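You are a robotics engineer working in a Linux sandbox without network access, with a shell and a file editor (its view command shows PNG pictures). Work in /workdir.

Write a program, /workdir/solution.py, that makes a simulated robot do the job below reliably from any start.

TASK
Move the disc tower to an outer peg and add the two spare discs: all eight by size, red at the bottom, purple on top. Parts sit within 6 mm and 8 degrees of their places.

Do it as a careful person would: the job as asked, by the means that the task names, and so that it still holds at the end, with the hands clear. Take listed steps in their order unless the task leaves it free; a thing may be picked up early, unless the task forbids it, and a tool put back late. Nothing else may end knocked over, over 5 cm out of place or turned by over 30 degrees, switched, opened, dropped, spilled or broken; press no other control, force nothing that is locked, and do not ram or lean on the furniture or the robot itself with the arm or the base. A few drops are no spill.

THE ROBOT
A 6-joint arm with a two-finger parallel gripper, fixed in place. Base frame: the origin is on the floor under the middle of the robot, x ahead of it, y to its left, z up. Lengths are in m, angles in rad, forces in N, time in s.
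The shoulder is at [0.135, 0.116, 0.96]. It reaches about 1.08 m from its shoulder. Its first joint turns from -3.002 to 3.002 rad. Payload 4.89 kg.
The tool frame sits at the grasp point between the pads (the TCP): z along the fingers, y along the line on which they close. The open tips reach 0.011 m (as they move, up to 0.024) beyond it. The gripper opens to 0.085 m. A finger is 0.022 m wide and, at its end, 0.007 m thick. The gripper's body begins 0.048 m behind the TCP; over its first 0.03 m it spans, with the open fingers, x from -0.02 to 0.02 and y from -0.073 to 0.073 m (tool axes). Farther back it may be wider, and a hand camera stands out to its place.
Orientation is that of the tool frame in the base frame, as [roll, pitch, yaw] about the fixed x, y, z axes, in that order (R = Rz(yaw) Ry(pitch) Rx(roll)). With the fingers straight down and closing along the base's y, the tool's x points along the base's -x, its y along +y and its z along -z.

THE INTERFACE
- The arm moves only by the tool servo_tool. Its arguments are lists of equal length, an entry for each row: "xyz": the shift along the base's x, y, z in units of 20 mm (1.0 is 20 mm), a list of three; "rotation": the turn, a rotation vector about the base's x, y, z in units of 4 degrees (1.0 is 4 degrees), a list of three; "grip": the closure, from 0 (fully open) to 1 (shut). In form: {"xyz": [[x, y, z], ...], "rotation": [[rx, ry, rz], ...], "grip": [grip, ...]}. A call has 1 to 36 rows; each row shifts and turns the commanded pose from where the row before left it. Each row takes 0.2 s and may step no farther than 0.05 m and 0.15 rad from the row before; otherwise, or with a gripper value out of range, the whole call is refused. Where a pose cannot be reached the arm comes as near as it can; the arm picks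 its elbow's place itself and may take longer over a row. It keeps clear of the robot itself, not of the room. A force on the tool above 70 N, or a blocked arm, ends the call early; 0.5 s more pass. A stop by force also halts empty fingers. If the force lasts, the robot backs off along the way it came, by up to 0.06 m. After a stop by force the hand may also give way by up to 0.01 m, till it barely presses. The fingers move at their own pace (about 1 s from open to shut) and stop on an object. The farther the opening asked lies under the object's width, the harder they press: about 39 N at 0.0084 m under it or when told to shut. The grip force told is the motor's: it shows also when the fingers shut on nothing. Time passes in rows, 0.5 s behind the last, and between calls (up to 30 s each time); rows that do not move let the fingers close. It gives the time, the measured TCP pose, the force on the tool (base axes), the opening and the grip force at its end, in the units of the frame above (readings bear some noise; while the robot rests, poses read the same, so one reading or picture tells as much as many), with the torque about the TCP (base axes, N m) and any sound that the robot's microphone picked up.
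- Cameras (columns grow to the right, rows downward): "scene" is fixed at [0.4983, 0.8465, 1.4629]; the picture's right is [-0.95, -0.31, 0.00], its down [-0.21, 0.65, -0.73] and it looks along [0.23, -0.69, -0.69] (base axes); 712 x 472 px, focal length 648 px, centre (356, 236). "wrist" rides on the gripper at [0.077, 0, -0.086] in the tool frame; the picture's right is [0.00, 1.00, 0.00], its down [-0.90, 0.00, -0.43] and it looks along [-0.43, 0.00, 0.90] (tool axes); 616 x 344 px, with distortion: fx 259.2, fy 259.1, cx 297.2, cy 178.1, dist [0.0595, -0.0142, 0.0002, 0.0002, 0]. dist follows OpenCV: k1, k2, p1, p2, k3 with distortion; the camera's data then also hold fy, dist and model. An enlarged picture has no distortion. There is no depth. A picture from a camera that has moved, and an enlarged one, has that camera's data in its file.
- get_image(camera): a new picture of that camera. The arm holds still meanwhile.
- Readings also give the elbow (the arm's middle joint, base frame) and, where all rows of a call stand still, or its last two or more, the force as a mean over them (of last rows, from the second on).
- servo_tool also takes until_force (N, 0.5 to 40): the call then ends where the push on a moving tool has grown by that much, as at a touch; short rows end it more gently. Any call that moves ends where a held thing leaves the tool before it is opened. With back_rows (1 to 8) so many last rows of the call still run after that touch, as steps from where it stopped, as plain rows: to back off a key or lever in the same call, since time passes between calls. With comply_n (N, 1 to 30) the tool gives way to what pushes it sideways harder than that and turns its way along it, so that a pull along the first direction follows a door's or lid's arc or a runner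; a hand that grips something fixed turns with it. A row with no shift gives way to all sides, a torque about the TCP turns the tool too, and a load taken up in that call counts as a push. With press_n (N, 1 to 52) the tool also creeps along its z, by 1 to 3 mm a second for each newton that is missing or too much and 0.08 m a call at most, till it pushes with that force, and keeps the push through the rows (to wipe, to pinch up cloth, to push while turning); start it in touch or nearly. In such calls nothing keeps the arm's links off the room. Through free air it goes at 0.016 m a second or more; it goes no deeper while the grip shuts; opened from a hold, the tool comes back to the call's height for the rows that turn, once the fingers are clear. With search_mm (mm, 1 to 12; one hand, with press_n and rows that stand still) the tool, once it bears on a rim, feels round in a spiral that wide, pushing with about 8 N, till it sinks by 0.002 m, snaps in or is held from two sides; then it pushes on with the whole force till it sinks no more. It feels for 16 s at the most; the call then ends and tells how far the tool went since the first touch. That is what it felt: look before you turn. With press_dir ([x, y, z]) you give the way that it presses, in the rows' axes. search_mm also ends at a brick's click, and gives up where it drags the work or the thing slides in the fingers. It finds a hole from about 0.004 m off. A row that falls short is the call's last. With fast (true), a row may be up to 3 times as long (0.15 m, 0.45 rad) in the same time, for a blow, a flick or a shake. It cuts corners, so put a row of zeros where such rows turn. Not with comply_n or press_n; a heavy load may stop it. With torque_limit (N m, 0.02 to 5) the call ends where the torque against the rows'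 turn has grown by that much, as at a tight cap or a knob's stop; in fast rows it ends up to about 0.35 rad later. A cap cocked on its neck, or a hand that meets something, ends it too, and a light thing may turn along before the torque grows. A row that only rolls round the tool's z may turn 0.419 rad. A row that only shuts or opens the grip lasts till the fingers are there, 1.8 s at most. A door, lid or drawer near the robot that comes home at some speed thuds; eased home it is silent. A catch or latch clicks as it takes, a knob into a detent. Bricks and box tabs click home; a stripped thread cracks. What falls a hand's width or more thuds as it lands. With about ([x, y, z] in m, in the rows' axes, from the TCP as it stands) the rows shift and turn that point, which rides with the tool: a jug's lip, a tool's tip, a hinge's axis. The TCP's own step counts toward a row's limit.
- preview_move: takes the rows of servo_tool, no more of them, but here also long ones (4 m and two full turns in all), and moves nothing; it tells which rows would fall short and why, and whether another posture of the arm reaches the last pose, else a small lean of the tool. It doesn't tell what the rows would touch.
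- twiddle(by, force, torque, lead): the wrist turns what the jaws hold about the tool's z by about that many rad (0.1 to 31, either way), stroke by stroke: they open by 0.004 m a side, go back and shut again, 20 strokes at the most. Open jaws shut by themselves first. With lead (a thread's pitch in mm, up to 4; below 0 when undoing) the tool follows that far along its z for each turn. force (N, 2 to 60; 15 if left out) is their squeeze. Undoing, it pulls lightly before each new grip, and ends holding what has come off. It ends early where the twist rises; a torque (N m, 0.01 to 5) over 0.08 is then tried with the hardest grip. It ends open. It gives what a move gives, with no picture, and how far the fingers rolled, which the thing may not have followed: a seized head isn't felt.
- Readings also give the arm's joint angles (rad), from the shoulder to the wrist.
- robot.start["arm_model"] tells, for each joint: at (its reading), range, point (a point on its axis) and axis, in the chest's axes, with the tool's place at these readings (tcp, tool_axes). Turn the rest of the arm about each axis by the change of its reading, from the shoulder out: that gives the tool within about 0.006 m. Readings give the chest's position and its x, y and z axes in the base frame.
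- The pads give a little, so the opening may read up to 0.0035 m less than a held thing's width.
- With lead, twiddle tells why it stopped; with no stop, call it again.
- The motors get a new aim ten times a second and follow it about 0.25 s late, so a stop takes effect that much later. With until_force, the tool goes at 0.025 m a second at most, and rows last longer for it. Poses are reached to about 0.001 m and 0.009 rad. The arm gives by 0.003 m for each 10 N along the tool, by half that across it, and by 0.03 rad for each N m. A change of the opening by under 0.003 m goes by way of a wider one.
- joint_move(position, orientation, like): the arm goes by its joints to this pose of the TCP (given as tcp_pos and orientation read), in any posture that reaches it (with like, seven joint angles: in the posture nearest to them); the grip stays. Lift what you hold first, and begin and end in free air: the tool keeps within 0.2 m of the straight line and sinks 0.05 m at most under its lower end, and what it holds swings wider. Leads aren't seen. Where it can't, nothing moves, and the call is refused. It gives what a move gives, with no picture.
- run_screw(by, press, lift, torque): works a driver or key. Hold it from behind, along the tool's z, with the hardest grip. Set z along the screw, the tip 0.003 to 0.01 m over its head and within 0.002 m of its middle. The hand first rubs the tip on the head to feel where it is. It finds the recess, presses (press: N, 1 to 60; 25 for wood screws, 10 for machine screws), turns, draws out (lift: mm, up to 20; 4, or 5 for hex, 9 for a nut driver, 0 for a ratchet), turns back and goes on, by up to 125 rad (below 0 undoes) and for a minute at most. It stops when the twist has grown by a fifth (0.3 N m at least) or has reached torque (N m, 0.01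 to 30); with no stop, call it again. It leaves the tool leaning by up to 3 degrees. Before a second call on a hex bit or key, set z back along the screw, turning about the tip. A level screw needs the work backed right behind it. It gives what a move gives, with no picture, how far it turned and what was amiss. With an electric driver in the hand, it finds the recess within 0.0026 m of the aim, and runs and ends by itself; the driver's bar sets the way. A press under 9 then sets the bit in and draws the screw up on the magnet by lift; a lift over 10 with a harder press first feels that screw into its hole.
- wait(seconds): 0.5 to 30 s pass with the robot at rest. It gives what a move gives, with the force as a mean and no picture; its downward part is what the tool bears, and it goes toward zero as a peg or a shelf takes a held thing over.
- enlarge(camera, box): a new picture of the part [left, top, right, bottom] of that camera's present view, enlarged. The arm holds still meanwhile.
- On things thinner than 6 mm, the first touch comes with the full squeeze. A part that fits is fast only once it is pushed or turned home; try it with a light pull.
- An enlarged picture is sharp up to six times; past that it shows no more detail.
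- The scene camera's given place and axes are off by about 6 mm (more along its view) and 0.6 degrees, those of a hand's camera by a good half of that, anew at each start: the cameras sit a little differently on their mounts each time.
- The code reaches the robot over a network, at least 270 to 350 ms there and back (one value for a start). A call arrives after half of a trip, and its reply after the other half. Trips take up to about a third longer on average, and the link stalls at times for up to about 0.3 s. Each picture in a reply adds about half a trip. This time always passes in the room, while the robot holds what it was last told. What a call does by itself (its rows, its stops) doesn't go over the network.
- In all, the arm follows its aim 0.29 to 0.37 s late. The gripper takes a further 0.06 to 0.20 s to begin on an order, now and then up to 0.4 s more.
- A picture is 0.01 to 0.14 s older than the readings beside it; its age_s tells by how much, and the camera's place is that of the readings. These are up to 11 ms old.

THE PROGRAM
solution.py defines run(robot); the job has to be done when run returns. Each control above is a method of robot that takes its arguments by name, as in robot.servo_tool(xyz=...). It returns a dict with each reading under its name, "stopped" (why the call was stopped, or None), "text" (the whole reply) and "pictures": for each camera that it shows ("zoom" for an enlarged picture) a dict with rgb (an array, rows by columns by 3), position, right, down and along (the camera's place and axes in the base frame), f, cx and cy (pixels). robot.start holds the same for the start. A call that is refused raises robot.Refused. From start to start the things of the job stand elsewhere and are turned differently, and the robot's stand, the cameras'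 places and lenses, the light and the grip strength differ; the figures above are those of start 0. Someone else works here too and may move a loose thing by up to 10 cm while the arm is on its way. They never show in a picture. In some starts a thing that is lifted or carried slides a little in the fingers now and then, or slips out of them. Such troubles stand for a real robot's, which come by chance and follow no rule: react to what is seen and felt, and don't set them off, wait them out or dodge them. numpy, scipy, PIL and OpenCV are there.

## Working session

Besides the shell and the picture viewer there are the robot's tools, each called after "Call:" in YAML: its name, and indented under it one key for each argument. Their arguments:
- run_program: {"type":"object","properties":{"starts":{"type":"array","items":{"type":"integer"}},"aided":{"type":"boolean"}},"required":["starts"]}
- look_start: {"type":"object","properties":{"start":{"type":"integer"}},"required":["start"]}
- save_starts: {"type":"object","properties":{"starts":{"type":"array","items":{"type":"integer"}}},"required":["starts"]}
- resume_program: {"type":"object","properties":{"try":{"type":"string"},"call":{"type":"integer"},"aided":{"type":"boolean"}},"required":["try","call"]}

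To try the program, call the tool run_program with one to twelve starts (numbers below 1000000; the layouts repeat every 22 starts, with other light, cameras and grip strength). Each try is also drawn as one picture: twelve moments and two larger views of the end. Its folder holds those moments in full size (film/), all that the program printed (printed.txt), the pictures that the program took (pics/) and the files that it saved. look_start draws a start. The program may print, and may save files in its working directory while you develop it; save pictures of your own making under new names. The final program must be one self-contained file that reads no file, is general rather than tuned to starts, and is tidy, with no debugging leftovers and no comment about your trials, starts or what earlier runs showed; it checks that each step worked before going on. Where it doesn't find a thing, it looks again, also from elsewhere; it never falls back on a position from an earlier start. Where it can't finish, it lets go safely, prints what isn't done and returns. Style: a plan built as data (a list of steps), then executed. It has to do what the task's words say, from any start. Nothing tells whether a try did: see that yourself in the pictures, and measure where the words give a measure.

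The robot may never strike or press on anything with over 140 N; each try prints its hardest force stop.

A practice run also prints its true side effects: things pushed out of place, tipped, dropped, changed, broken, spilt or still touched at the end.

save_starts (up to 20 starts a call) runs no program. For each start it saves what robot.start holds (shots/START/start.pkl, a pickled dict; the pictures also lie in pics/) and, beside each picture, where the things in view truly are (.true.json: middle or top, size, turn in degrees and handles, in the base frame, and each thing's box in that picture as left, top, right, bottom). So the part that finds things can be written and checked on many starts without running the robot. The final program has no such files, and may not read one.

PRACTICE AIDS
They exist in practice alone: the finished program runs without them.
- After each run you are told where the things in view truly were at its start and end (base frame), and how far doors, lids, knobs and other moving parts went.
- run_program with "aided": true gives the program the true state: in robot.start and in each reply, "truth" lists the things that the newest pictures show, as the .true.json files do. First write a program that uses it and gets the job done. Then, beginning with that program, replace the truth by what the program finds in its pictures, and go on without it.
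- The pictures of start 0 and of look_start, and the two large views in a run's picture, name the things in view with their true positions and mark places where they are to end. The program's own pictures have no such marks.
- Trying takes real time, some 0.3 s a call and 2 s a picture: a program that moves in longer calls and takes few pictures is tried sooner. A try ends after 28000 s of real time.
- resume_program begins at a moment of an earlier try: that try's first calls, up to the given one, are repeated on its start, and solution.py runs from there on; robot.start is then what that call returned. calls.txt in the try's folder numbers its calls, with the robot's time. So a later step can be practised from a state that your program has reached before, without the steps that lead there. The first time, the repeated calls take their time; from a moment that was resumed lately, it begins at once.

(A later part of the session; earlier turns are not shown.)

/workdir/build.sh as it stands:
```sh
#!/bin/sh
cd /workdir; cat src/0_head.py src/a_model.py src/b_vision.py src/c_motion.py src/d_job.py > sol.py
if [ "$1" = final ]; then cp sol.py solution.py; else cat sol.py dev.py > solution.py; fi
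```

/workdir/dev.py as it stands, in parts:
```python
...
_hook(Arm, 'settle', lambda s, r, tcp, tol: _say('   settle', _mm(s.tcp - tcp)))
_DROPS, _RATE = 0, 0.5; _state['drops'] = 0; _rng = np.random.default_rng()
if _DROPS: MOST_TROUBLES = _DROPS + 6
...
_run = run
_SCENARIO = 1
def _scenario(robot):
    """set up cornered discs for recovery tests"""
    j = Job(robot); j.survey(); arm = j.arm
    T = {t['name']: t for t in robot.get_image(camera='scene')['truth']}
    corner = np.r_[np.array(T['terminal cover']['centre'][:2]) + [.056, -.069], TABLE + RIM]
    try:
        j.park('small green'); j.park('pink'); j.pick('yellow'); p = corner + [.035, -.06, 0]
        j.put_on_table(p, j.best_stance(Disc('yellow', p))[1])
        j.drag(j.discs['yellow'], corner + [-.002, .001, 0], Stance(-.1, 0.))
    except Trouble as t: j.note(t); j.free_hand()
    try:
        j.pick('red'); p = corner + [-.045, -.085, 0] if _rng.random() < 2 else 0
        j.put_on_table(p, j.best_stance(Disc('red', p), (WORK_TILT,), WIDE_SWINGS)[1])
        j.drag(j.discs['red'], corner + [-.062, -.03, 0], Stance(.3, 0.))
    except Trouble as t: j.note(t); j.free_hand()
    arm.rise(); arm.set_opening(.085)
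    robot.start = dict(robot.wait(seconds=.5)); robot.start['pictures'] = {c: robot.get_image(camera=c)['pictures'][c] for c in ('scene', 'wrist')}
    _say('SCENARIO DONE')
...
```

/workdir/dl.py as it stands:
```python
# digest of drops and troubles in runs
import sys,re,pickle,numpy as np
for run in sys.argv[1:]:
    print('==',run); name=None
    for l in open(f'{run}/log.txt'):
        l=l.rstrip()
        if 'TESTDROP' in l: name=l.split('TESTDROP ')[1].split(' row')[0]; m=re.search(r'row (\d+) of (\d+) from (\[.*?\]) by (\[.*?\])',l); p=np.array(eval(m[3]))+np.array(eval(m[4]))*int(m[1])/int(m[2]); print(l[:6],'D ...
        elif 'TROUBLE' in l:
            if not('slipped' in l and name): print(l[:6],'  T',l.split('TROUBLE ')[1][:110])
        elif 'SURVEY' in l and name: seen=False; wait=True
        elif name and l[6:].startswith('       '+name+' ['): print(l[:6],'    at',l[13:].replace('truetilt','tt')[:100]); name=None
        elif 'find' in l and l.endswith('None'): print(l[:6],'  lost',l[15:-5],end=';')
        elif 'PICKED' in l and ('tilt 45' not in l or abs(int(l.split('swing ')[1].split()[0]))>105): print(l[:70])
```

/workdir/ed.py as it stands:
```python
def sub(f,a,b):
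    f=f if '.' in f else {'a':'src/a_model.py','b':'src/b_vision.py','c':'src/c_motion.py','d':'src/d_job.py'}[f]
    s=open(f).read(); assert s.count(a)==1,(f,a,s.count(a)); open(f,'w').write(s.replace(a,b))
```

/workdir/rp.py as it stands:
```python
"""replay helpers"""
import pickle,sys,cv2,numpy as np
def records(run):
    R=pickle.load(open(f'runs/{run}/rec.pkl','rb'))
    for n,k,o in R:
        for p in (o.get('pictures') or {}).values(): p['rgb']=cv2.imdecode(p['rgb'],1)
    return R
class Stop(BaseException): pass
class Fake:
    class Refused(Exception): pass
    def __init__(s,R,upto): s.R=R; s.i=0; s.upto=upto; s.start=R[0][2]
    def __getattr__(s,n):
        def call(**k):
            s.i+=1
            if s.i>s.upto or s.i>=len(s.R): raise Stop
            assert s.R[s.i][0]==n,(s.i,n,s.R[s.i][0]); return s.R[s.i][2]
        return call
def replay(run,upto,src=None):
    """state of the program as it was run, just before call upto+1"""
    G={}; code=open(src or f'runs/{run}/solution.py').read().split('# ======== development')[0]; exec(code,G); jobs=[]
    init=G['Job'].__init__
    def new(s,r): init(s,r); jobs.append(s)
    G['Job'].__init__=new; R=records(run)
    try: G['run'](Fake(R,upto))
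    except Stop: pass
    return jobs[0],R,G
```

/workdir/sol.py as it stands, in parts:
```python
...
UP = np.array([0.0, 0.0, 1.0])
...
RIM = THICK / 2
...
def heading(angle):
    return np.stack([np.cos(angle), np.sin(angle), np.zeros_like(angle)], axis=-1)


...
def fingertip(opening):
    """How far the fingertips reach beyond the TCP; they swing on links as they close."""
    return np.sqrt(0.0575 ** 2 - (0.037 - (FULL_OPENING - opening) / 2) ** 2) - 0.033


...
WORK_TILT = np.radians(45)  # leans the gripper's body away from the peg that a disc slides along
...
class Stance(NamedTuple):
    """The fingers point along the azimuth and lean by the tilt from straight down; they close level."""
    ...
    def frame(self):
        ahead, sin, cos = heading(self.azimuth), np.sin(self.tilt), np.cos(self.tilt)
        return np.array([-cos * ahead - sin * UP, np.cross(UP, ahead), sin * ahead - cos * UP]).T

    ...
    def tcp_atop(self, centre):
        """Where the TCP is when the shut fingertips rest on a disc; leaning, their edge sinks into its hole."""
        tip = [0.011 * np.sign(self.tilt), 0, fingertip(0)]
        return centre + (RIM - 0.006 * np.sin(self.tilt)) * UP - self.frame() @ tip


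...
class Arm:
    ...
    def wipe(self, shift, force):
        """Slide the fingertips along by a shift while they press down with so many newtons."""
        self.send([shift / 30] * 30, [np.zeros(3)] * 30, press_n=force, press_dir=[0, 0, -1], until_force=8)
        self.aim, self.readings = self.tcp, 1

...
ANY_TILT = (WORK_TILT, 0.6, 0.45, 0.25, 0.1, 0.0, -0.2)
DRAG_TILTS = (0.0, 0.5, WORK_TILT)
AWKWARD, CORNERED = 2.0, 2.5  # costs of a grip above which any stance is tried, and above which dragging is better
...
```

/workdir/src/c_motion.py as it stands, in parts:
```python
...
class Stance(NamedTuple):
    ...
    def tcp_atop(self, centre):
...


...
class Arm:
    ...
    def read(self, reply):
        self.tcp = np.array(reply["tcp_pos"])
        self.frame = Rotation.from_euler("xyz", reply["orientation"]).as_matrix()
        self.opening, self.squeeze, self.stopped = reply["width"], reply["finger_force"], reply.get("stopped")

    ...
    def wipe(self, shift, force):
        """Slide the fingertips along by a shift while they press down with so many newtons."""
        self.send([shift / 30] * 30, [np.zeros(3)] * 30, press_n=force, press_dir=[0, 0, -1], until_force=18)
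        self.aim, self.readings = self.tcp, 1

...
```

```bash
cd /workdir && for r in 106 105; do echo == $r; grep -v "find" runs/022_start$r/log.txt | grep -A2 -B3 "DRAG\|TROUBLE\|WIPED\|SCENARIO DONE" | grep -v "settle\|board [0-9]\|^--\|^.\{6\}       [sblop]\|SURVEY" | cut -c1-130; done
```

```text
== 106
 177.9    move True [-0.6, -1.1, -0.3] F [-0.2, 0.5, -0.7] w 0.0 17.2 
 181.1    move False [-0.7, -1.1, 5.5] F [0.1, 0.4, 0.5] w 0.0 18.2 stopped in row 11: the force on the tool changed by as much as
 181.1 SET [-0.7, -1.1, -0.5]
 188.0 WIPED [754.7, 574.9, 819.2] [-0.3, -2.8, 0.7] stopped in row 30: the force on the tool changed by as much as was asked; the
 190.1    move True [0.6, 0.8, 0.1] F [0.7, -0.4, 0.0] w 0.0 17.2 
 190.1 disc yellow 13.6 sup 0.73  err [-0.4, -0.5, -0.3] truetilt 0 # 63
 192.8    move False [-2.0, -1.5, -28.7] F [0.3, 0.4, -0.5] w 0.0 17.3 
 196.4    move False [-0.8, -0.5, -21.0] F [-0.5, -0.6, -0.4] w 0.0738 0.3 
 196.4 TROUBLE pick the hand did not get to its place (out of reach) # 66 sup 0.73
 197.8    move True [-1.9, -1.6, -10.9] F [-0.1, -0.7, -0.1] w 0.0738 0.2 
 199.6    move True [-1.5, -1.6, -5.9] F [-0.7, 0.6, 0.5] w 0.0738 0.0 
 202.4 SCENARIO DONE
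 208.5    move True [-0.3, 0.0, -4.9] F [0.5, -0.7, 0.6] w 0.0851 0.1 
 212.3    move True [-0.7, 1.3, -2.6] F [0.1, -0.1, -0.4] w 0.0851 0.1 
 534.7 SET [0.1, -0.3, 0.5]
 536.3 share large green 1.0
 536.3 DRAG yellow [759.5, 572.1, 787.7] ([781.7, 486.1], [75.0, 29.0])
 544.5    move True [-0.2, 0.3, -0.1] F [0.0, -0.5, 0.4] w 0.0604 0.0 
 548.9    move True [-0.5, 0.6, -0.5] F [-0.5, 0.0, -0.7] w 0.0604 0.1 
 555.8    move True [-0.3, -0.5, -0.4] F [-0.7, 0.4, 0.3] w 0.0 18.2 
 555.8 disc yellow 1.3 sup 1.0  err [-0.1, -1.1, -0.3] truetilt 0 # 205
 559.1    move False [-0.5, -0.0, 4.9] F [-0.5, -0.6, 2.7] w 0.0 18.0 stopped in row 4: the force on the tool changed by as much a
 559.1 TROUBLE lower the way down was not free (stopped in row 4: the force on the tool changed by as much as was asked; the comma
 562.3    move True [-0.3, 0.4, -0.1] F [-0.4, 0.5, -0.8] w 0.0 17.7 
 566.9    move True [0.8, 0.8, 0.3] F [0.4, -0.8, -0.3] w 0.0 17.5 
 581.4       red [664.9, 385.3, 799.7] 0.0 (1, 0)  err [-1.1, 0.3, -0.3] truetilt 0
 581.4 DRAG yellow [759.9, 572.3, 787.7] ([789.4, 494.1], [75.0, 29.0])
 606.8    move True [0.9, -0.7, 0.1] F [-1.0, 0.0, 0.1] w 0.0 17.8 
 612.9    move True [0.8, -0.7, 0.9] F [0.4, -0.3, -0.9] w 0.0 18.2 
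 612.9 disc yellow 1.3 sup 0.98  err [-0.0, -1.0, -0.3] truetilt 0 # 221
 616.1    move False [-0.4, 0.4, 5.1] F [-0.4, -0.1, 2.3] w 0.0 17.8 stopped in row 5: the force on the tool changed by as much as
 616.1 TROUBLE lower the way down was not free (stopped in row 5: the force on the tool changed by as much as was asked; the comma
 619.3    move True [1.0, -1.1, 0.2] F [0.4, 0.8, 0.0] w 0.0 18.2 
 623.9    move True [0.1, -0.5, 0.2] F [0.6, 0.1, -0.3] w 0.0 18.2 
 638.5       red [665.2, 385.1, 799.7] 0.0 (1, 0)  err [-0.8, 0.1, -0.3] truetilt 0
 638.5 DRAG yellow [759.4, 571.7, 787.7] ([613.4, 485.8], [-45.0, 29.0])
 664.6    move True [-1.7, 0.3, -0.0] F [-0.4, 0.9, 0.5] w 0.0 17.9 
 670.7    move True [-1.1, -0.2, 0.2] F [-0.4, -0.2, -0.4] w 0.0 17.8 
 673.9    move True [-0.8, -0.3, 0.3] F [-0.9, -0.3, 0.5] w 0.0 17.9 
 677.4    move False [-1.0, 0.1, 4.3] F [-0.4, 0.0, 0.1] w 0.0 12.9 stopped in row 13: the force on the tool changed by as much as
 677.4 SET [-1.0, 0.1, -1.7]
 679.2 WIPED [742.9, 564.4, 818.1] [-1.7, -0.2, 2.4] stopped in row 5: the force on the tool changed by as much as was asked; the 
 681.4    move True [1.3, -0.4, -1.4] F [0.7, 0.1, 0.6] w 0.0 17.6 
 681.4 TROUBLE track_disc the yellow disc is not where it was expected # 242 sup None
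 684.8    move True [0.2, 0.7, -0.5] F [0.2, 0.1, -0.1] w 0.0 17.6 
 688.6    move True [-0.6, -0.1, -1.0] F [-0.7, -0.5, 0.8] w 0.0 17.3 
 702.8       red [665.2, 384.9, 799.7] 0.0 (1, 0)  err [-0.8, -0.1, -0.3] truetilt 0
 702.8 DRAG yellow [745.3, 563.5, 787.7] ([637.5, 533.7], [43.0, 29.0])
 733.1    move True [-0.4, 0.2, 0.6] F [-0.2, -0.2, -0.1] w 0.0 18.1 
 739.1    move True [0.0, -0.7, 0.2] F [0.8, 0.0, -0.3] w 0.0 17.9 
 742.3    move True [0.6, -0.0, 0.8] F [-0.1, -0.4, 0.4] w 0.0 18.4 
 745.8    move False [0.3, -0.0, 5.1] F [-0.1, -0.1, 0.5] w 0.0 13.3 stopped in row 13: the force on the tool changed by as much a
 745.8 SET [0.3, -0.0, -0.9]
 748.5 WIPED [719.6, 553.7, 818.3] [-0.9, 0.6, 1.4] stopped in row 10: the force on the tool changed by as much as was asked; the 
 750.7    move True [0.6, 0.0, -0.1] F [0.4, -1.5, -0.3] w 0.0 18.6 
 750.7 TROUBLE track_disc the yellow disc is not where it was expected # 262 sup 0.01
 754.1    move True [0.3, 0.2, 0.6] F [0.4, 0.1, -0.2] w 0.0 18.1 
 758.0    move True [-0.2, 0.4, -0.1] F [0.0, -0.5, -0.3] w 0.0 17.7 
 772.7       red [665.5, 385.1, 799.7] 0.0 (1, 0)  err [-0.5, 0.1, -0.3] truetilt 0
 772.7 DRAG yellow [720.5, 555.1, 787.7] ([637.8, 501.8], [11.0, 45.0])
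 806.2    move True [-1.0, -0.2, 0.9] F [-0.1, 0.2, 0.0] w 0.0 18.0 
 812.4    move True [-0.7, 0.6, -0.1] F [-0.2, -0.5, -0.2] w 0.0 17.9 
 815.6    move True [-1.0, 1.2, 0.7] F [-1.2, -0.2, -0.2] w 0.0 18.5 
 818.0    move False [-0.8, 0.1, 8.1] F [0.4, -1.5, 1.0] w 0.0 18.3 stopped in row 8: the force on the tool changed by as much as 
 818.0 SET [-0.8, 0.1, 2.1]
 825.0 WIPED [632.4, 496.0, 816.5] [1.1, 0.8, 3.9] None 
 827.3    move True [-0.5, 0.5, -0.2] F [-1.0, 0.7, -0.9] w 0.0 17.3 
 827.3 disc yellow 1.6 sup 1.0  err [-0.6, -0.7, -0.3] truetilt 0 # 282
== 105
 176.6    move True [-2.1, -0.3, -0.4] F [0.1, 0.7, -0.1] w 0.0001 27.7 
 179.7    move False [-2.1, -0.7, 6.8] F [-0.5, 0.1, 1.8] w 0.0001 24.8 stopped in row 11: the force on the tool changed by as muc
 179.7 SET [-2.1, -0.7, 0.8]
 184.1 WIPED [800.8, 587.1, 819.3] [0.2, -0.3, 0.5] None 
 185.3    move False [-0.3, -1.0, -43.9] F [0.1, -0.2, 0.4] w 0.0001 27.3 
 185.3 TROUBLE track_disc the yellow disc is not where it was expected # 64 sup 0.0
 187.3    move False [-1.8, -0.7, -119.7] F [-0.4, 0.2, 0.9] w 0.0001 27.7 
 191.2    move False [-0.7, -1.5, -97.7] F [-0.3, -0.2, 0.2] w 0.0739 0.1 
 191.2 TROUBLE pick the hand did not get to its place (out of reach) # 67 sup 0.0
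 192.7    move False [-0.8, -1.5, -84.6] F [-0.7, -0.3, -0.2] w 0.0739 0.0 
 194.2    move False [-1.4, -0.3, -71.4] F [-1.1, 0.7, -0.3] w 0.0739 0.0 
 197.2 SCENARIO DONE
 203.9    move False [-0.9, -2.2, -56.5] F [-0.3, 0.6, 0.4] w 0.085 0.0 
 203.9 TROUBLE survey the hand did not get to its place (out of reach) # 75 sup 0.31
 205.4    move False [-1.6, -1.5, -43.7] F [0.2, -0.1, -0.1] w 0.085 0.1 
 210.6    move False [-2.3, -0.8, -28.6] F [0.0, -0.2, -0.3] w 0.085 0.0 
 210.6 TROUBLE survey the hand did not get to its place (out of reach) # 78 sup 0.31
 212.1    move False [-2.0, -1.8, -15.8] F [0.2, -0.1, -0.1] w 0.085 0.1 
 218.0    move True [-1.9, -1.7, -8.9] F [0.0, 0.9, 0.3] w 0.085 0.0 
 422.1 SET [0.5, -0.2, 1.0]
 423.8 share red 0.99
 423.8 TROUBLE put_on_peg the red disc is not in its place between the fingers # 154 sup 0.66
 428.0    move True [-1.0, -0.1, -0.0] F [-0.7, 0.0, -0.5] w 0.0745 0.1 
 431.2    move True [1.7, -0.2, 0.4] F [-0.3, -0.5, 0.7] w 0.0745 0.1 
```

```bash
cd /workdir && grep -B14 "red disc is not in its" runs/022_start105/log.txt | cut -c1-120; python - <<'E'
from ed import sub
sub('c','''        """Where the TCP is when the shut fingertips rest on a disc; leaning, their edge sinks into its hole."""
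        tip = [0.011 * np.sign(self.tilt), 0, fingertip(0)]
        return centre + (RIM - 0.006 * np.sin(self.tilt)) * UP - self.frame() @ tip''','''        """Where the TCP is when the shut fingertips rest on a disc: across its hole, or if aslant, edge in it."""
        edge = RIM * UP - 0.011 * heading(self.azimuth) if self.tilt < 0.3 else (RIM - 0.0035) * UP
        return centre + edge - self.frame() @ [0.011, 0, fingertip(0)]''')
sub('d','DRAG_TILTS = (0.0, 0.5, WORK_TILT)','DRAG_TILTS = (0.0, 0.2, 0.5, WORK_TILT)')
sub('c','until_force=8)','until_force=18)')
sub('dev.py',"corner + [-.002, .001, 0], Stance(-.1, 0.))","corner + [0, -.003, 0], Stance(.1, .29))")
sub('dev.py',"corner + [-.062, -.03, 0], Stance(.3, 0.))","corner + [-.062, -.03, 0], Stance(.3, .25))")
E
./build.sh;  awk 'length>120{print FILENAME": "FNR}' sol.py; grep -h "^ *[0-9.]* board " runs/018_start*/log.txt | awk '{print int($3)}' | sort -n | uniq -c
```

```text
 400.0    settle [0.0, 0.1, 0.7]
 405.3    move True [0.2, -1.1, 0.6] F [0.0, 0.3, -1.7] w 0.0628 34.0 
 405.3 PICKED red tilt 45 swing 0 w 0.8 cost 0.0
 407.7    move True [-0.1, 0.1, 2.3] F [0.6, -0.5, -0.7] w 0.0628 33.0 
 407.7 held red True off [-1.3, -0.6, -0.4] lean 0.5 sup 0.91  err [-0.3, 0.1, 0.9] truetilt 0 # 148
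 407.7 board 3.2 sup 0.99  err [0.6, -0.2] truetilt 0 # 148
 410.4    move True [0.2, -0.3, 0.9] F [-1.2, -0.3, 0.4] w 0.0628 34.1 
 410.4    settle [0.2, -0.3, 0.9]
 413.8    move True [0.7, 0.7, 0.5] F [0.8, -0.3, -0.3] w 0.0628 34.1 
 419.3    move True [1.1, 0.7, 0.1] F [-0.1, 1.0, -0.2] w 0.0628 33.8 
 422.1    move False [0.5, -0.2, 7.0] F [1.1, 0.8, 0.8] w 0.0628 33.7 stopped in row 10: the force on the tool changed b
 422.1 SET [0.5, -0.2, 1.0]
 423.8 board 4.1 sup 0.66  err [1.9, 0.4] truetilt 0 # 154
 423.8 share red 0.99
 423.8 TROUBLE put_on_peg the red disc is not in its place between the fingers # 154 sup 0.66
    148 0
     57 1
     10 2
      2 3
```

Call:
run_program:
  starts: [106,103]
  aided: true

```text
start 106: the program ran to its end; ended at 799 s after 304 calls; force stops 0; side effects: none; picture: runs/023_start106/film.png
truly, at the start (base frame, m): wooden peg board middle [0.734, 0.374, 0.852], turned -9.0 degrees; red disc middle [0.615, 0.514, 0.788], turned 43.0 degrees; blue disc middle [0.734, 0.374, 0.8], turned -7.0 degrees; orange disc middle [0.733, 0.375, 0.815], turned 10.0 degrees; large green disc middle [0.734, 0.374, 0.831], turned 27.0 degrees; yellow disc middle [0.734, 0.374, 0.846], turned 44.0 degrees; pink disc middle [0.733, 0.374, 0.861], turned 61.0 degrees; small green disc middle [0.734, 0.374, 0.876], turned 78.0 degrees; purple disc middle [0.84, 0.276, 0.788], turned 155.0 degrees
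truly, at the end (base frame, m): wooden peg board middle [0.734, 0.374, 0.852], turned -9.0 degrees; red disc middle [0.666, 0.385, 0.8], turned -73.0 degrees; blue disc middle [0.667, 0.384, 0.815], turned -54.0 degrees; orange disc middle [0.667, 0.384, 0.831], turned -41.0 degrees; large green disc middle [0.667, 0.385, 0.846], turned -20.0 degrees; yellow disc middle [0.668, 0.385, 0.861], turned -7.0 degrees; pink disc middle [0.668, 0.385, 0.876], turned 16.0 degrees; small green disc middle [0.667, 0.384, 0.892], turned 30.0 degrees; purple disc middle [0.667, 0.385, 0.907], turned 168.0 degrees; mains cord middle [1.021, 0.497, 0.783]; red stop button middle [0.641, 0.746, 0.869], slid to 0.0 (shut 0.0, open 0.004)
truly, parts that move: terminal cover turns from 0 (shut) to 85 (open) degrees: -0 at the start, -0 to -0 on the way, -0 at the end; red stop button slides from 0 (shut) to 4 (open) mm: 0 at the start, 0 to 0 on the way, 0 at the end
Trouble: the yellow disc is not where it was expected.
Done: all eight discs are on an outer peg, by size.

start 103: the program ran to its end; ended at 788 s after 304 calls; force stops 0; side effects: none; picture: runs/023_start103/film.png
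truly, at the start (base frame, m): wooden peg board middle [0.734, 0.564, 0.852], turned -80.0 degrees; red disc middle [0.563, 0.655, 0.788], turned 160.0 degrees; blue disc middle [0.734, 0.563, 0.8], turned -78.0 degrees; orange disc middle [0.734, 0.564, 0.815], turned -61.0 degrees; large green disc middle [0.734, 0.563, 0.831], turned -44.0 degrees; yellow disc middle [0.735, 0.563, 0.846], turned -27.0 degrees; pink disc middle [0.733, 0.564, 0.861], turned -10.0 degrees; small green disc middle [0.734, 0.563, 0.876], turned 7.0 degrees; purple disc middle [0.836, 0.438, 0.788], turned -76.0 degrees
truly, at the end (base frame, m): wooden peg board middle [0.734, 0.56, 0.852], turned -82.0 degrees; red disc middle [0.743, 0.491, 0.8], turned 138.0 degrees; blue disc middle [0.742, 0.491, 0.815], turned -54.0 degrees; orange disc middle [0.742, 0.493, 0.831], turned -39.0 degrees; large green disc middle [0.741, 0.492, 0.846], turned -19.0 degrees; yellow disc middle [0.741, 0.492, 0.861], turned -3.0 degrees; pink disc middle [0.741, 0.492, 0.876], turned 16.0 degrees; small green disc middle [0.741, 0.492, 0.892], turned 32.0 degrees; purple disc middle [0.742, 0.492, 0.907], turned -89.0 degrees; terminal cover middle [0.662, 0.827, 0.816], turned to -0.0 degrees (shut 0.0, open 85.0); mains cord middle [0.986, 0.673, 0.783]; red stop button middle [0.606, 0.922, 0.869], slid to 0.0 (shut 0.0, open 0.004)
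truly, parts that move: terminal cover turns from 0 (shut) to 85 (open) degrees: -0 at the start, -0 to -0 on the way, -0 at the end; red stop button slides from 0 (shut) to 4 (open) mm: 0 at the start, 0 to 0 on the way, 0 at the end
Trouble: the hand did not get to its place (out of reach).
Trouble: the way down was not free (stopped in row 16: the force on the tool changed by as much as was asked; the commanded pose now lies on the row's line, as far along as the tool got).
Trouble: the way down was not free (stopped in row 16: the force on the tool changed by as much as was asked; the commanded pose now lies on the row's line, as far along as the tool got).
Done: all eight discs are on an outer peg, by size.
```

```bash
cd /workdir && for r in 106 103; do echo == $r; grep -v "find" runs/023_start$r/log.txt | grep -A1 -B2 "DRAG\|TROUBLE\|WIPED\|SCENARIO DONE" | grep -v "settle\|board [0-9]\|^--\|^.\{6\}       [sblop]\|SURVEY" | cut -c1-130; done; grep "PICKED\|spot" runs/023_start103/log.txt | cut -c1-100
```

```text
== 106
 191.1    move False [-0.4, 0.2, 5.4] F [0.3, 0.8, -0.2] w 0.0002 17.2 stopped in row 13: the force on the tool changed by as much
 191.1 SET [-0.4, 0.2, -0.6]
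 198.1 WIPED [747.6, 574.6, 806.2] [3.6, -5.5, 3.5] None 
 200.2    move True [-2.7, 2.7, -2.3] F [0.0, -0.5, 0.6] w 0.0002 16.4 
 200.2 TROUBLE track_disc the yellow disc is not where it was expected # 64 sup 0.11
 203.8    move True [-0.7, 1.5, -1.0] F [-0.7, 0.5, -0.1] w 0.0002 16.0 
 261.0    move False [-0.2, -0.3, 5.6] F [0.3, -0.2, 0.2] w 0.0 18.8 stopped in row 12: the force on the tool changed by as much a
 261.0 SET [-0.2, -0.3, -0.4]
 268.0 WIPED [683.9, 547.7, 821.3] [0.1, -2.6, 3.3] None 
 270.1    move True [-0.6, 0.8, -1.0] F [0.2, -0.6, -0.7] w 0.0 18.8 
 270.1 disc red 2.3 sup 0.98  err [-0.9, -0.3, -0.3] truetilt 0 # 89
 273.5    move True [0.6, 0.5, -0.8] F [0.4, 0.0, 0.0] w 0.0 18.8 
 277.0 SCENARIO DONE
 287.8    move True [-1.7, 0.5, 0.1] F [0.5, -0.3, -0.6] w 0.0851 0.1 
== 103
 154.7 PICKED yellow tilt 45 swing -30 w 0.5 cost 0.19
 157.6    move False [-10.4, -59.2, -0.9] F [-0.4, -0.4, 0.0] w 0.0441 24.9 
 157.6 TROUBLE put_on_table the hand did not get to its place (out of reach) # 52 sup 0.91
 157.6 spot yellow [869.7, 603.6] swing 30
 211.4    move True [-0.3, -0.3, 0.9] F [0.6, -0.1, 0.0] w 0.061 25.1 
 218.7    move False [0.6, -0.3, 6.0] F [-0.3, -0.3, -1.1] w 0.0596 22.1 stopped in row 16: the force on the tool changed by as mu
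 218.7 TROUBLE lower the way down was not free (stopped in row 16: the force on the tool changed by as much as was asked; the comm
 218.7 spot red [861.7, 523.6] swing 30
 232.7    move True [-1.8, 0.6, 0.2] F [0.8, 0.4, -0.5] w 0.0596 22.6 
 240.1    move False [-2.7, -0.3, 3.6] F [-0.1, -0.8, 0.2] w 0.0589 22.4 stopped in row 16: the force on the tool changed by as mu
 240.1 TROUBLE lower the way down was not free (stopped in row 16: the force on the tool changed by as much as was asked; the comm
 240.1 spot red [909.7, 483.6] swing 0
 262.4 disc red 3.8 sup 1.0  err [0.0, 0.6, -0.3] truetilt 0 # 79
 265.9    move True [-1.5, -1.6, -0.7] F [-0.5, -0.3, 1.2] w 0.0744 0.1 
 268.9 SCENARIO DONE
 279.0    move True [2.2, 0.9, -0.1] F [-0.1, -0.2, -0.1] w 0.085 0.1 
  22.9 SURVEY # 11 bmark [0.8, 0.8, 0.82, 0.69, 0.8] board [733.7, 563.6] 99.6  err [-0.3, -0.4] tru
  68.6 PICKED small green tilt 45 swing -30 w -0.3 cost 0.07
  68.6 spot small green [653.7, 539.6] swing 0
 110.7 PICKED pink tilt 45 swing -30 w -0.2 cost 0.07
 110.7 spot pink [637.7, 611.6] swing 0
 154.7 PICKED yellow tilt 45 swing -30 w 0.5 cost 0.19
 157.6 spot yellow [869.7, 603.6] swing 30
 207.7 PICKED red tilt 45 swing 0 w -1.0 cost 0.0
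 218.7 spot red [861.7, 523.6] swing 30
 240.1 spot red [909.7, 483.6] swing 0
 292.8 SURVEY # 95 bmark [0.87, 0.89, 0.9, 0.74, 0.87] board [733.7, 563.1] 99.6  err [-0.3, 0.1] tr
 336.7 PICKED large green tilt 45 swing -30 w 0.5 cost 0.2
 336.7 spot large green [557.7, 635.1] swing 0
 377.7 PICKED orange tilt 45 swing -30 w -0.4 cost 0.31
 377.7 spot orange [805.7, 363.1] swing 0
 422.6 PICKED blue tilt 45 swing -30 w 0.5 cost 0.21
 422.6 spot blue [541.7, 715.1] swing 0
 468.1 PICKED red tilt 45 swing 0 w -1.3 cost 0.0
 511.2 PICKED blue tilt 45 swing 0 w 0.7 cost 0.0
 552.4 PICKED orange tilt 45 swing 0 w -0.8 cost 0.0
 594.9 PICKED large green tilt 45 swing 0 w 0.5 cost 0.0
 636.1 PICKED yellow tilt 45 swing 30 w 0.4 cost 0.06
 675.8 PICKED pink tilt 45 swing 0 w -0.1 cost 0.0
 715.3 PICKED small green tilt 45 swing 0 w 0.2 cost 0.0
 752.5 PICKED purple tilt 45 swing 18 w -0.1 cost 0.03
 787.6 SURVEY # 304 bmark [0.76, 0.71, 0.75, 0.67, 0.76] board [733.6, 559.3] 97.9  err [-0.4, -0.7]
```

```bash
cd /workdir && grep " yellow" runs/023_start106/log.txt | grep -v "find\|share" | cut -c1-120; python - <<'E'
import rp,numpy as np
for run in ('023_start106','022_start106','022_start105','021_start106'):
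  R=rp.records(run)
  for i,(n,k,o) in enumerate(R):
    if n=='servo_tool' and 'press_n' in k: print(run,i,R[i-1][2]['tcp_pos'],np.sum(k['xyz'],0).round(1)*20,o['tcp_pos'],o['force'],o['text'][:0], R[i-1][2]['force'])
print(o['text'] if 0 else [o['text'] for n,k,o in R if 'press_n' in k][0])
E
```

```text
  23.7       yellow [734.2, 374.4, 845.7] 0.0 (0, 3)  err [0.2, 0.4, -0.3] truetilt 0
 152.2 PICKED yellow tilt 45 swing 51 w 0.3 cost 0.3
 168.8 disc yellow 0.8 sup 1.0  err [0.6, -0.7, -0.3] truetilt 0 # 54
 184.5 disc yellow 1.6 sup 1.0  err [-0.6, 0.3, -0.3] truetilt 0 # 59
 200.2 TROUBLE track_disc the yellow disc is not where it was expected # 64 sup 0.11
 302.1       yellow [780.6, 541.7, 787.7] 0.0 None  err [-0.4, -0.3, -0.3] truetilt 0
 637.7 disc yellow 1.0 sup 1.0  err [0.4, -1.0, -0.3] truetilt 0 # 224
 641.0 disc yellow 1.0 sup 1.0  err [-0.0, -0.1, -0.3] truetilt 0 # 226
 646.8 PICKED yellow tilt 45 swing 81 w -0.1 cost 1.06
 651.4 held yellow True off [0.5, 0.1, -0.3] lean 0.7 sup 0.94  err [-0.4, -0.1, -0.3] truetilt 1 # 231
 798.4       yellow [667.7, 385.5, 861.1] 0.0 (1, 4)  err [-0.3, 0.5, 0.1] truetilt 0
023_start106 62 [0.7786, 0.5208, 0.8211] [-34.  56.   0.] [0.7476, 0.5746, 0.8062] [3.6, -5.5, 3.5]  [0.3, 0.8, -0.2]
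023_start106 87 [0.7019, 0.4946, 0.8211] [-18.  54.   0.] [0.6839, 0.5477, 0.8213] [0.1, -2.6, 3.3]  [0.3, -0.2, 0.2]
022_start106 61 [0.7873, 0.5207, 0.8191] [-36.  60.   0.] [0.7547, 0.5749, 0.8192] [-0.3, -2.8, 0.7]  [0.1, 0.4, 0.5]
022_start106 240 [0.7567, 0.5721, 0.8173] [-146.  -86.    0.] [0.7429, 0.5644, 0.8181] [-1.7, -0.2, 2.4]  [-0.4, 0.0, 0.1]
022_start106 260 [0.7455, 0.5618, 0.8181] [-108.  -30.    0.] [0.7196, 0.5537, 0.8183] [-0.9, 0.6, 1.4]  [-0.1, -0.1, 0.5]
022_start106 280 [0.7131, 0.5471, 0.8181] [-82. -52.   0.] [0.6324, 0.496, 0.8165] [1.1, 0.8, 3.9]  [0.4, -1.5, 1.0]
022_start105 62 [0.8222, 0.5556, 0.8204] [-38.  62.   0.] [0.8008, 0.5871, 0.8193] [0.2, -0.3, 0.5]  [-0.5, 0.1, 1.8]
021_start106 34 [0.8092, 0.5209, 0.8193] [-52.  64.   0.] [0.7625, 0.5772, 0.8187] [0.2, -4.8, 1.6]  [0.2, 0.4, 0.5]
021_start106 75 [0.6761, 0.3453, 0.8272] [ 6. 20.  0.] [0.6823, 0.3653, 0.8272] [0.1, -1.1, 2.8]  [0.2, 0.0, 1.1]
021_start106 142 [0.6835, 0.3642, 0.8268] [-18. -62.   0.] [0.665, 0.3011, 0.8146] [0.0, -0.4, -0.3]  [-0.1, -0.1, 0.2]
021_start106 301 [0.7658, 0.5783, 0.826] [ 62. -76.   0.] [0.8283, 0.503, 0.8057] [-0.4, 0.7, 2.5]  [1.3, -0.1, 4.2]
021_start106 321 [0.7674, 0.5774, 0.825] [  30. -106.    0.] [0.7888, 0.496, 0.8056] [-0.9, 0.2, 1.0]  [1.7, -0.3, 2.6]
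021_start106 341 [0.7659, 0.5789, 0.8273] [ 94. -98.   0.] [0.8418, 0.4965, 0.8057] [0.5, -1.1, 1.0]  [1.1, -0.4, 3.0]
021_start106 393 [0.7615, 0.5752, 0.8196] [  2. -72.   0.] [0.7652, 0.5038, 0.8201] [0.2, 1.5, 2.4]  [0.0, -2.0, 1.1]
clock: 106.9
tcp_pos: [0.7625, 0.5772, 0.8187]
orientation: [-3.138, 0.202, 3.039]
force: [0.2, -4.8, 1.6]
wrist_torque: [0.0, 0.0, 0.0]
width: 0.0001
finger_force: 13.1
joint angles: [0.574, 1.145, 0.0, 0.674, 1.974, 1.7, 0.668]
elbow: [0.3803, 0.2172, 1.1384]
joints allow a turn about the tool's z of: [2.269, -3.665]
chest position: [0.0001, -0.0, 0.96]
chest axes: [[1.0, 0.0001, 0.0], [-0.0001, 1.0, 0.0001], [0.0, -0.0001, 1.0]]
stopped in row 30: the force on the tool changed by as much as was asked; the commanded pose now lies on the row's line, as far along as the tool got
```

```bash
cd /workdir && python - <<'E'
from ed import sub
sub('c','''        """Where the TCP is when the shut fingertips rest on a disc: across its hole, or if aslant, edge in it."""
        edge = RIM * UP - 0.011 * heading(self.azimuth) if self.tilt < 0.3 else (RIM - 0.0035) * UP
        return centre + edge - self.frame() @ [0.011, 0, fingertip(0)]''','''        """Where the TCP is when the lower edge of the shut fingertips rests in the mouth of a disc's hole."""
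        return centre + (RIM - 0.006 * np.sin(self.tilt)) * UP - self.frame() @ [0.011, 0, fingertip(0)]''')
sub('d','DRAG_TILTS = (0.0, 0.2, 0.5, WORK_TILT)','DRAG_TILTS = (0.25, 0.5, WORK_TILT)')
sub('dev.py','_SCENARIO = 1','_SCENARIO = 0')
sub('dev.py','_DROPS, _RATE = 0, 0.5','_DROPS, _RATE = 6, 0.5')
s=open('dl.py').read()
s=s.replace("        elif 'PICKED' in l","        elif 'DRAG' in l or 'WIPED' in l: print(l[:90])\n        elif 'PICKED' in l")
open('dl.py','w').write(s)
E
./build.sh
```

```text
(no output)
```

Call:
run_program:
  starts: [44,45,46,47]
  aided: true

```text
start 44: the program ran to its end; ended at 1087 s after 400 calls; force stops 0; side effects: spare purple on the floor; picture: runs/024_start44/film.png
truly, at the start (base frame, m): wooden peg board middle [0.74, 0.396, 0.852], turned 123.0 degrees; red disc middle [0.552, 0.359, 0.788], turned 150.0 degrees; blue disc middle [0.74, 0.397, 0.8], turned 125.0 degrees; orange disc middle [0.74, 0.396, 0.815], turned 142.0 degrees; large green disc middle [0.74, 0.397, 0.831], turned 159.0 degrees; yellow disc middle [0.74, 0.396, 0.846], turned 176.0 degrees; pink disc middle [0.741, 0.396, 0.861], turned -167.0 degrees; small green disc middle [0.74, 0.396, 0.876], turned -150.0 degrees; purple disc middle [0.75, 0.215, 0.788], turned 77.0 degrees
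truly, at the end (base frame, m): wooden peg board middle [0.74, 0.396, 0.852], turned 123.0 degrees; red disc middle [0.703, 0.454, 0.8], turned 146.0 degrees; blue disc middle [0.702, 0.454, 0.815], turned 168.0 degrees; orange disc middle [0.703, 0.454, 0.831], turned 138.0 degrees; large green disc middle [0.704, 0.454, 0.846], turned 166.0 degrees; yellow disc middle [0.703, 0.454, 0.861], turned -43.0 degrees; pink disc middle [0.704, 0.454, 0.876], turned 140.0 degrees; small green disc middle [0.704, 0.453, 0.892], turned -130.0 degrees
truly, parts that move: terminal cover turns from 0 (shut) to 85 (open) degrees: -0 at the start, -0 to -0 on the way, -0 at the end; red stop button slides from 0 (shut) to 4 (open) mm: 0 at the start, 0 to 0 on the way, 0 at the end
Trouble: the blue disc has slipped out of the fingers.
Trouble: the blue disc is not in its place between the fingers.
Trouble: the yellow disc has slipped out of the fingers.
Trouble: the way down was not free (stopped in row 4: the force on the tool changed by as much as was asked; the commanded pose now lies on the row's line, as far along as the tool got).
Trouble: the yellow disc has slipped out of the fingers.
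Trouble: the pink disc has slipped out of the fingers.
Trouble: the small green disc has slipped out of the fingers.
Trouble: the purple disc has slipped out of the fingers.
Not done. Not stacked: purple. Not found: purple.

start 45: the program ran to its end; ended at 841 s after 270 calls; force stops 0; side effects: none; picture: runs/024_start45/film.png
truly, at the start (base frame, m): wooden peg board middle [0.649, 0.445, 0.852], turned -30.0 degrees; red disc middle [0.485, 0.558, 0.788], turned 138.0 degrees; blue disc middle [0.649, 0.444, 0.8], turned -28.0 degrees; orange disc middle [0.649, 0.445, 0.815], turned -11.0 degrees; large green disc middle [0.649, 0.444, 0.831], turned 6.0 degrees; yellow disc middle [0.65, 0.445, 0.846], turned 23.0 degrees; pink disc middle [0.648, 0.444, 0.861], turned 40.0 degrees; small green disc middle [0.649, 0.445, 0.876], turned 57.0 degrees; purple disc middle [0.535, 0.351, 0.788], turned 52.0 degrees
truly, at the end (base frame, m): wooden peg board middle [0.648, 0.445, 0.852], turned -30.0 degrees; red disc middle [0.485, 0.558, 0.788], turned 138.0 degrees; blue disc middle [0.648, 0.445, 0.8], turned -28.0 degrees; orange disc middle [0.647, 0.447, 0.815], turned -22.0 degrees; large green disc middle [0.679, 0.411, 0.809], turned -7.0 degrees; yellow disc middle [0.498, 0.461, 0.788], turned 9.0 degrees; pink disc middle [0.674, 0.333, 0.788], turned 8.0 degrees; small green disc middle [0.391, 0.456, 0.788], turned -51.0 degrees; mains cord middle [0.88, 0.568, 0.783]; terminal cover middle [0.555, 0.721, 0.816], turned to -0.0 degrees (shut 0.0, open 85.0)
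truly, parts that move: terminal cover turns from 0 (shut) to 85 (open) degrees: -0 at the start, -0 to -0 on the way, -0 at the end; red stop button slides from 0 (shut) to 4 (open) mm: 0 at the start, 0 to 0 on the way, 0 at the end
Trouble: the small green disc has slipped out of the fingers.
Trouble: the large green disc has slipped out of the fingers.
Trouble: the large green disc is not where it was expected.
Trouble: the large green disc is not where it was expected.
Trouble: the large green disc is not where it was expected.
Trouble: the large green disc is not where it was expected.
Trouble: the large green disc is not where it was expected.
Trouble: the large green disc is not where it was expected.
Trouble: the large green disc is not where it was expected.
Trouble: the large green disc is not where it was expected.
Trouble: the large green disc is not where it was expected.
Trouble: the large green disc is not where it was expected.
Not done. Not stacked: red, blue, orange, large green, yellow, pink, small green, purple. Not found: none.

start 46: the program ran to its end; ended at 508 s after 178 calls; force stops 0; side effects: spare red on the floor; picture: runs/024_start46/film.png
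truly, at the start (base frame, m): wooden peg board middle [0.726, 0.334, 0.852], turned -142.0 degrees; red disc middle [0.551, 0.391, 0.788], turned -73.0 degrees; blue disc middle [0.725, 0.334, 0.8], turned -140.0 degrees; orange disc middle [0.726, 0.334, 0.815], turned -123.0 degrees; large green disc middle [0.725, 0.334, 0.831], turned -106.0 degrees; yellow disc middle [0.726, 0.334, 0.846], turned -89.0 degrees; pink disc middle [0.726, 0.335, 0.861], turned -72.0 degrees; small green disc middle [0.726, 0.334, 0.876], turned -55.0 degrees; purple disc middle [0.748, 0.219, 0.788], turned -123.0 degrees
truly, at the end (base frame, m): 
truly, parts that move: terminal cover turns from 0 (shut) to 85 (open) degrees: -0 at the start, -0 to -0 on the way, -0 at the end; red stop button slides from 0 (shut) to 4 (open) mm: 0 at the start, 0 to 0 on the way, 0 at the end
Trouble: the small green disc has slipped out of the fingers.
Trouble: the orange disc has slipped out of the fingers.
Trouble: the blue disc has slipped out of the fingers.
Trouble: the red disc has slipped out of the fingers.
Not done. Not stacked: red, blue, orange, large green, yellow, pink, small green, purple. Not found: red.

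start 47: the program ran to its end; ended at 572 s after 180 calls; force stops 0; side effects: none; picture: runs/024_start47/film.png
truly, at the start (base frame, m): wooden peg board middle [0.697, 0.508, 0.852], turned -48.0 degrees; red disc middle [0.508, 0.563, 0.788], turned -20.0 degrees; blue disc middle [0.697, 0.508, 0.8], turned -46.0 degrees; orange disc middle [0.697, 0.509, 0.815], turned -29.0 degrees; large green disc middle [0.697, 0.508, 0.831], turned -12.0 degrees; yellow disc middle [0.698, 0.508, 0.846], turned 5.0 degrees; pink disc middle [0.697, 0.508, 0.861], turned 22.0 degrees; small green disc middle [0.698, 0.508, 0.876], turned 39.0 degrees; purple disc middle [0.794, 0.409, 0.788], turned 93.0 degrees
truly, at the end (base frame, m): wooden peg board middle [0.697, 0.508, 0.852], turned -48.0 degrees; red disc middle [0.508, 0.563, 0.788], turned -20.0 degrees; blue disc middle [0.697, 0.508, 0.8], turned -46.0 degrees; orange disc middle [0.698, 0.508, 0.815], turned -32.0 degrees; large green disc middle [0.773, 0.496, 0.796], turned -5.0 degrees; yellow disc middle [0.782, 0.65, 0.788], turned -5.0 degrees; pink disc middle [0.61, 0.484, 0.788], turned -5.0 degrees; small green disc middle [0.559, 0.538, 0.788], turned 84.0 degrees; purple disc middle [0.794, 0.409, 0.788], turned 93.0 degrees; terminal cover middle [0.626, 0.792, 0.816], turned to -0.0 degrees (shut 0.0, open 85.0); mains cord middle [0.951, 0.638, 0.783]
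truly, parts that move: terminal cover turns from 0 (shut) to 85 (open) degrees: -0 at the start, -0 to -0 on the way, -0 at the end; red stop button slides from 0 (shut) to 4 (open) mm: 0 at the start, 0 to 0 on the way, 0 at the end
Trouble: the small green disc has slipped out of the fingers.
Trouble: the yellow disc has slipped out of the fingers.
Trouble: the large green disc has slipped out of the fingers.
Trouble: the yellow disc has slipped out of the fingers.
Trouble: the hand can't get at the large green disc.
Trouble: the hand can't get at the large green disc.
Trouble: the hand can't get at the large green disc.
Trouble: the hand can't get at the large green disc.
Trouble: the hand can't get at the large green disc.
Trouble: the hand can't get at the large green disc.
Trouble: the hand can't get at the large green disc.
Trouble: the hand can't get at the large green disc.
Not done. Not stacked: red, blue, orange, large green, yellow, pink, small green, purple. Not found: none.
```

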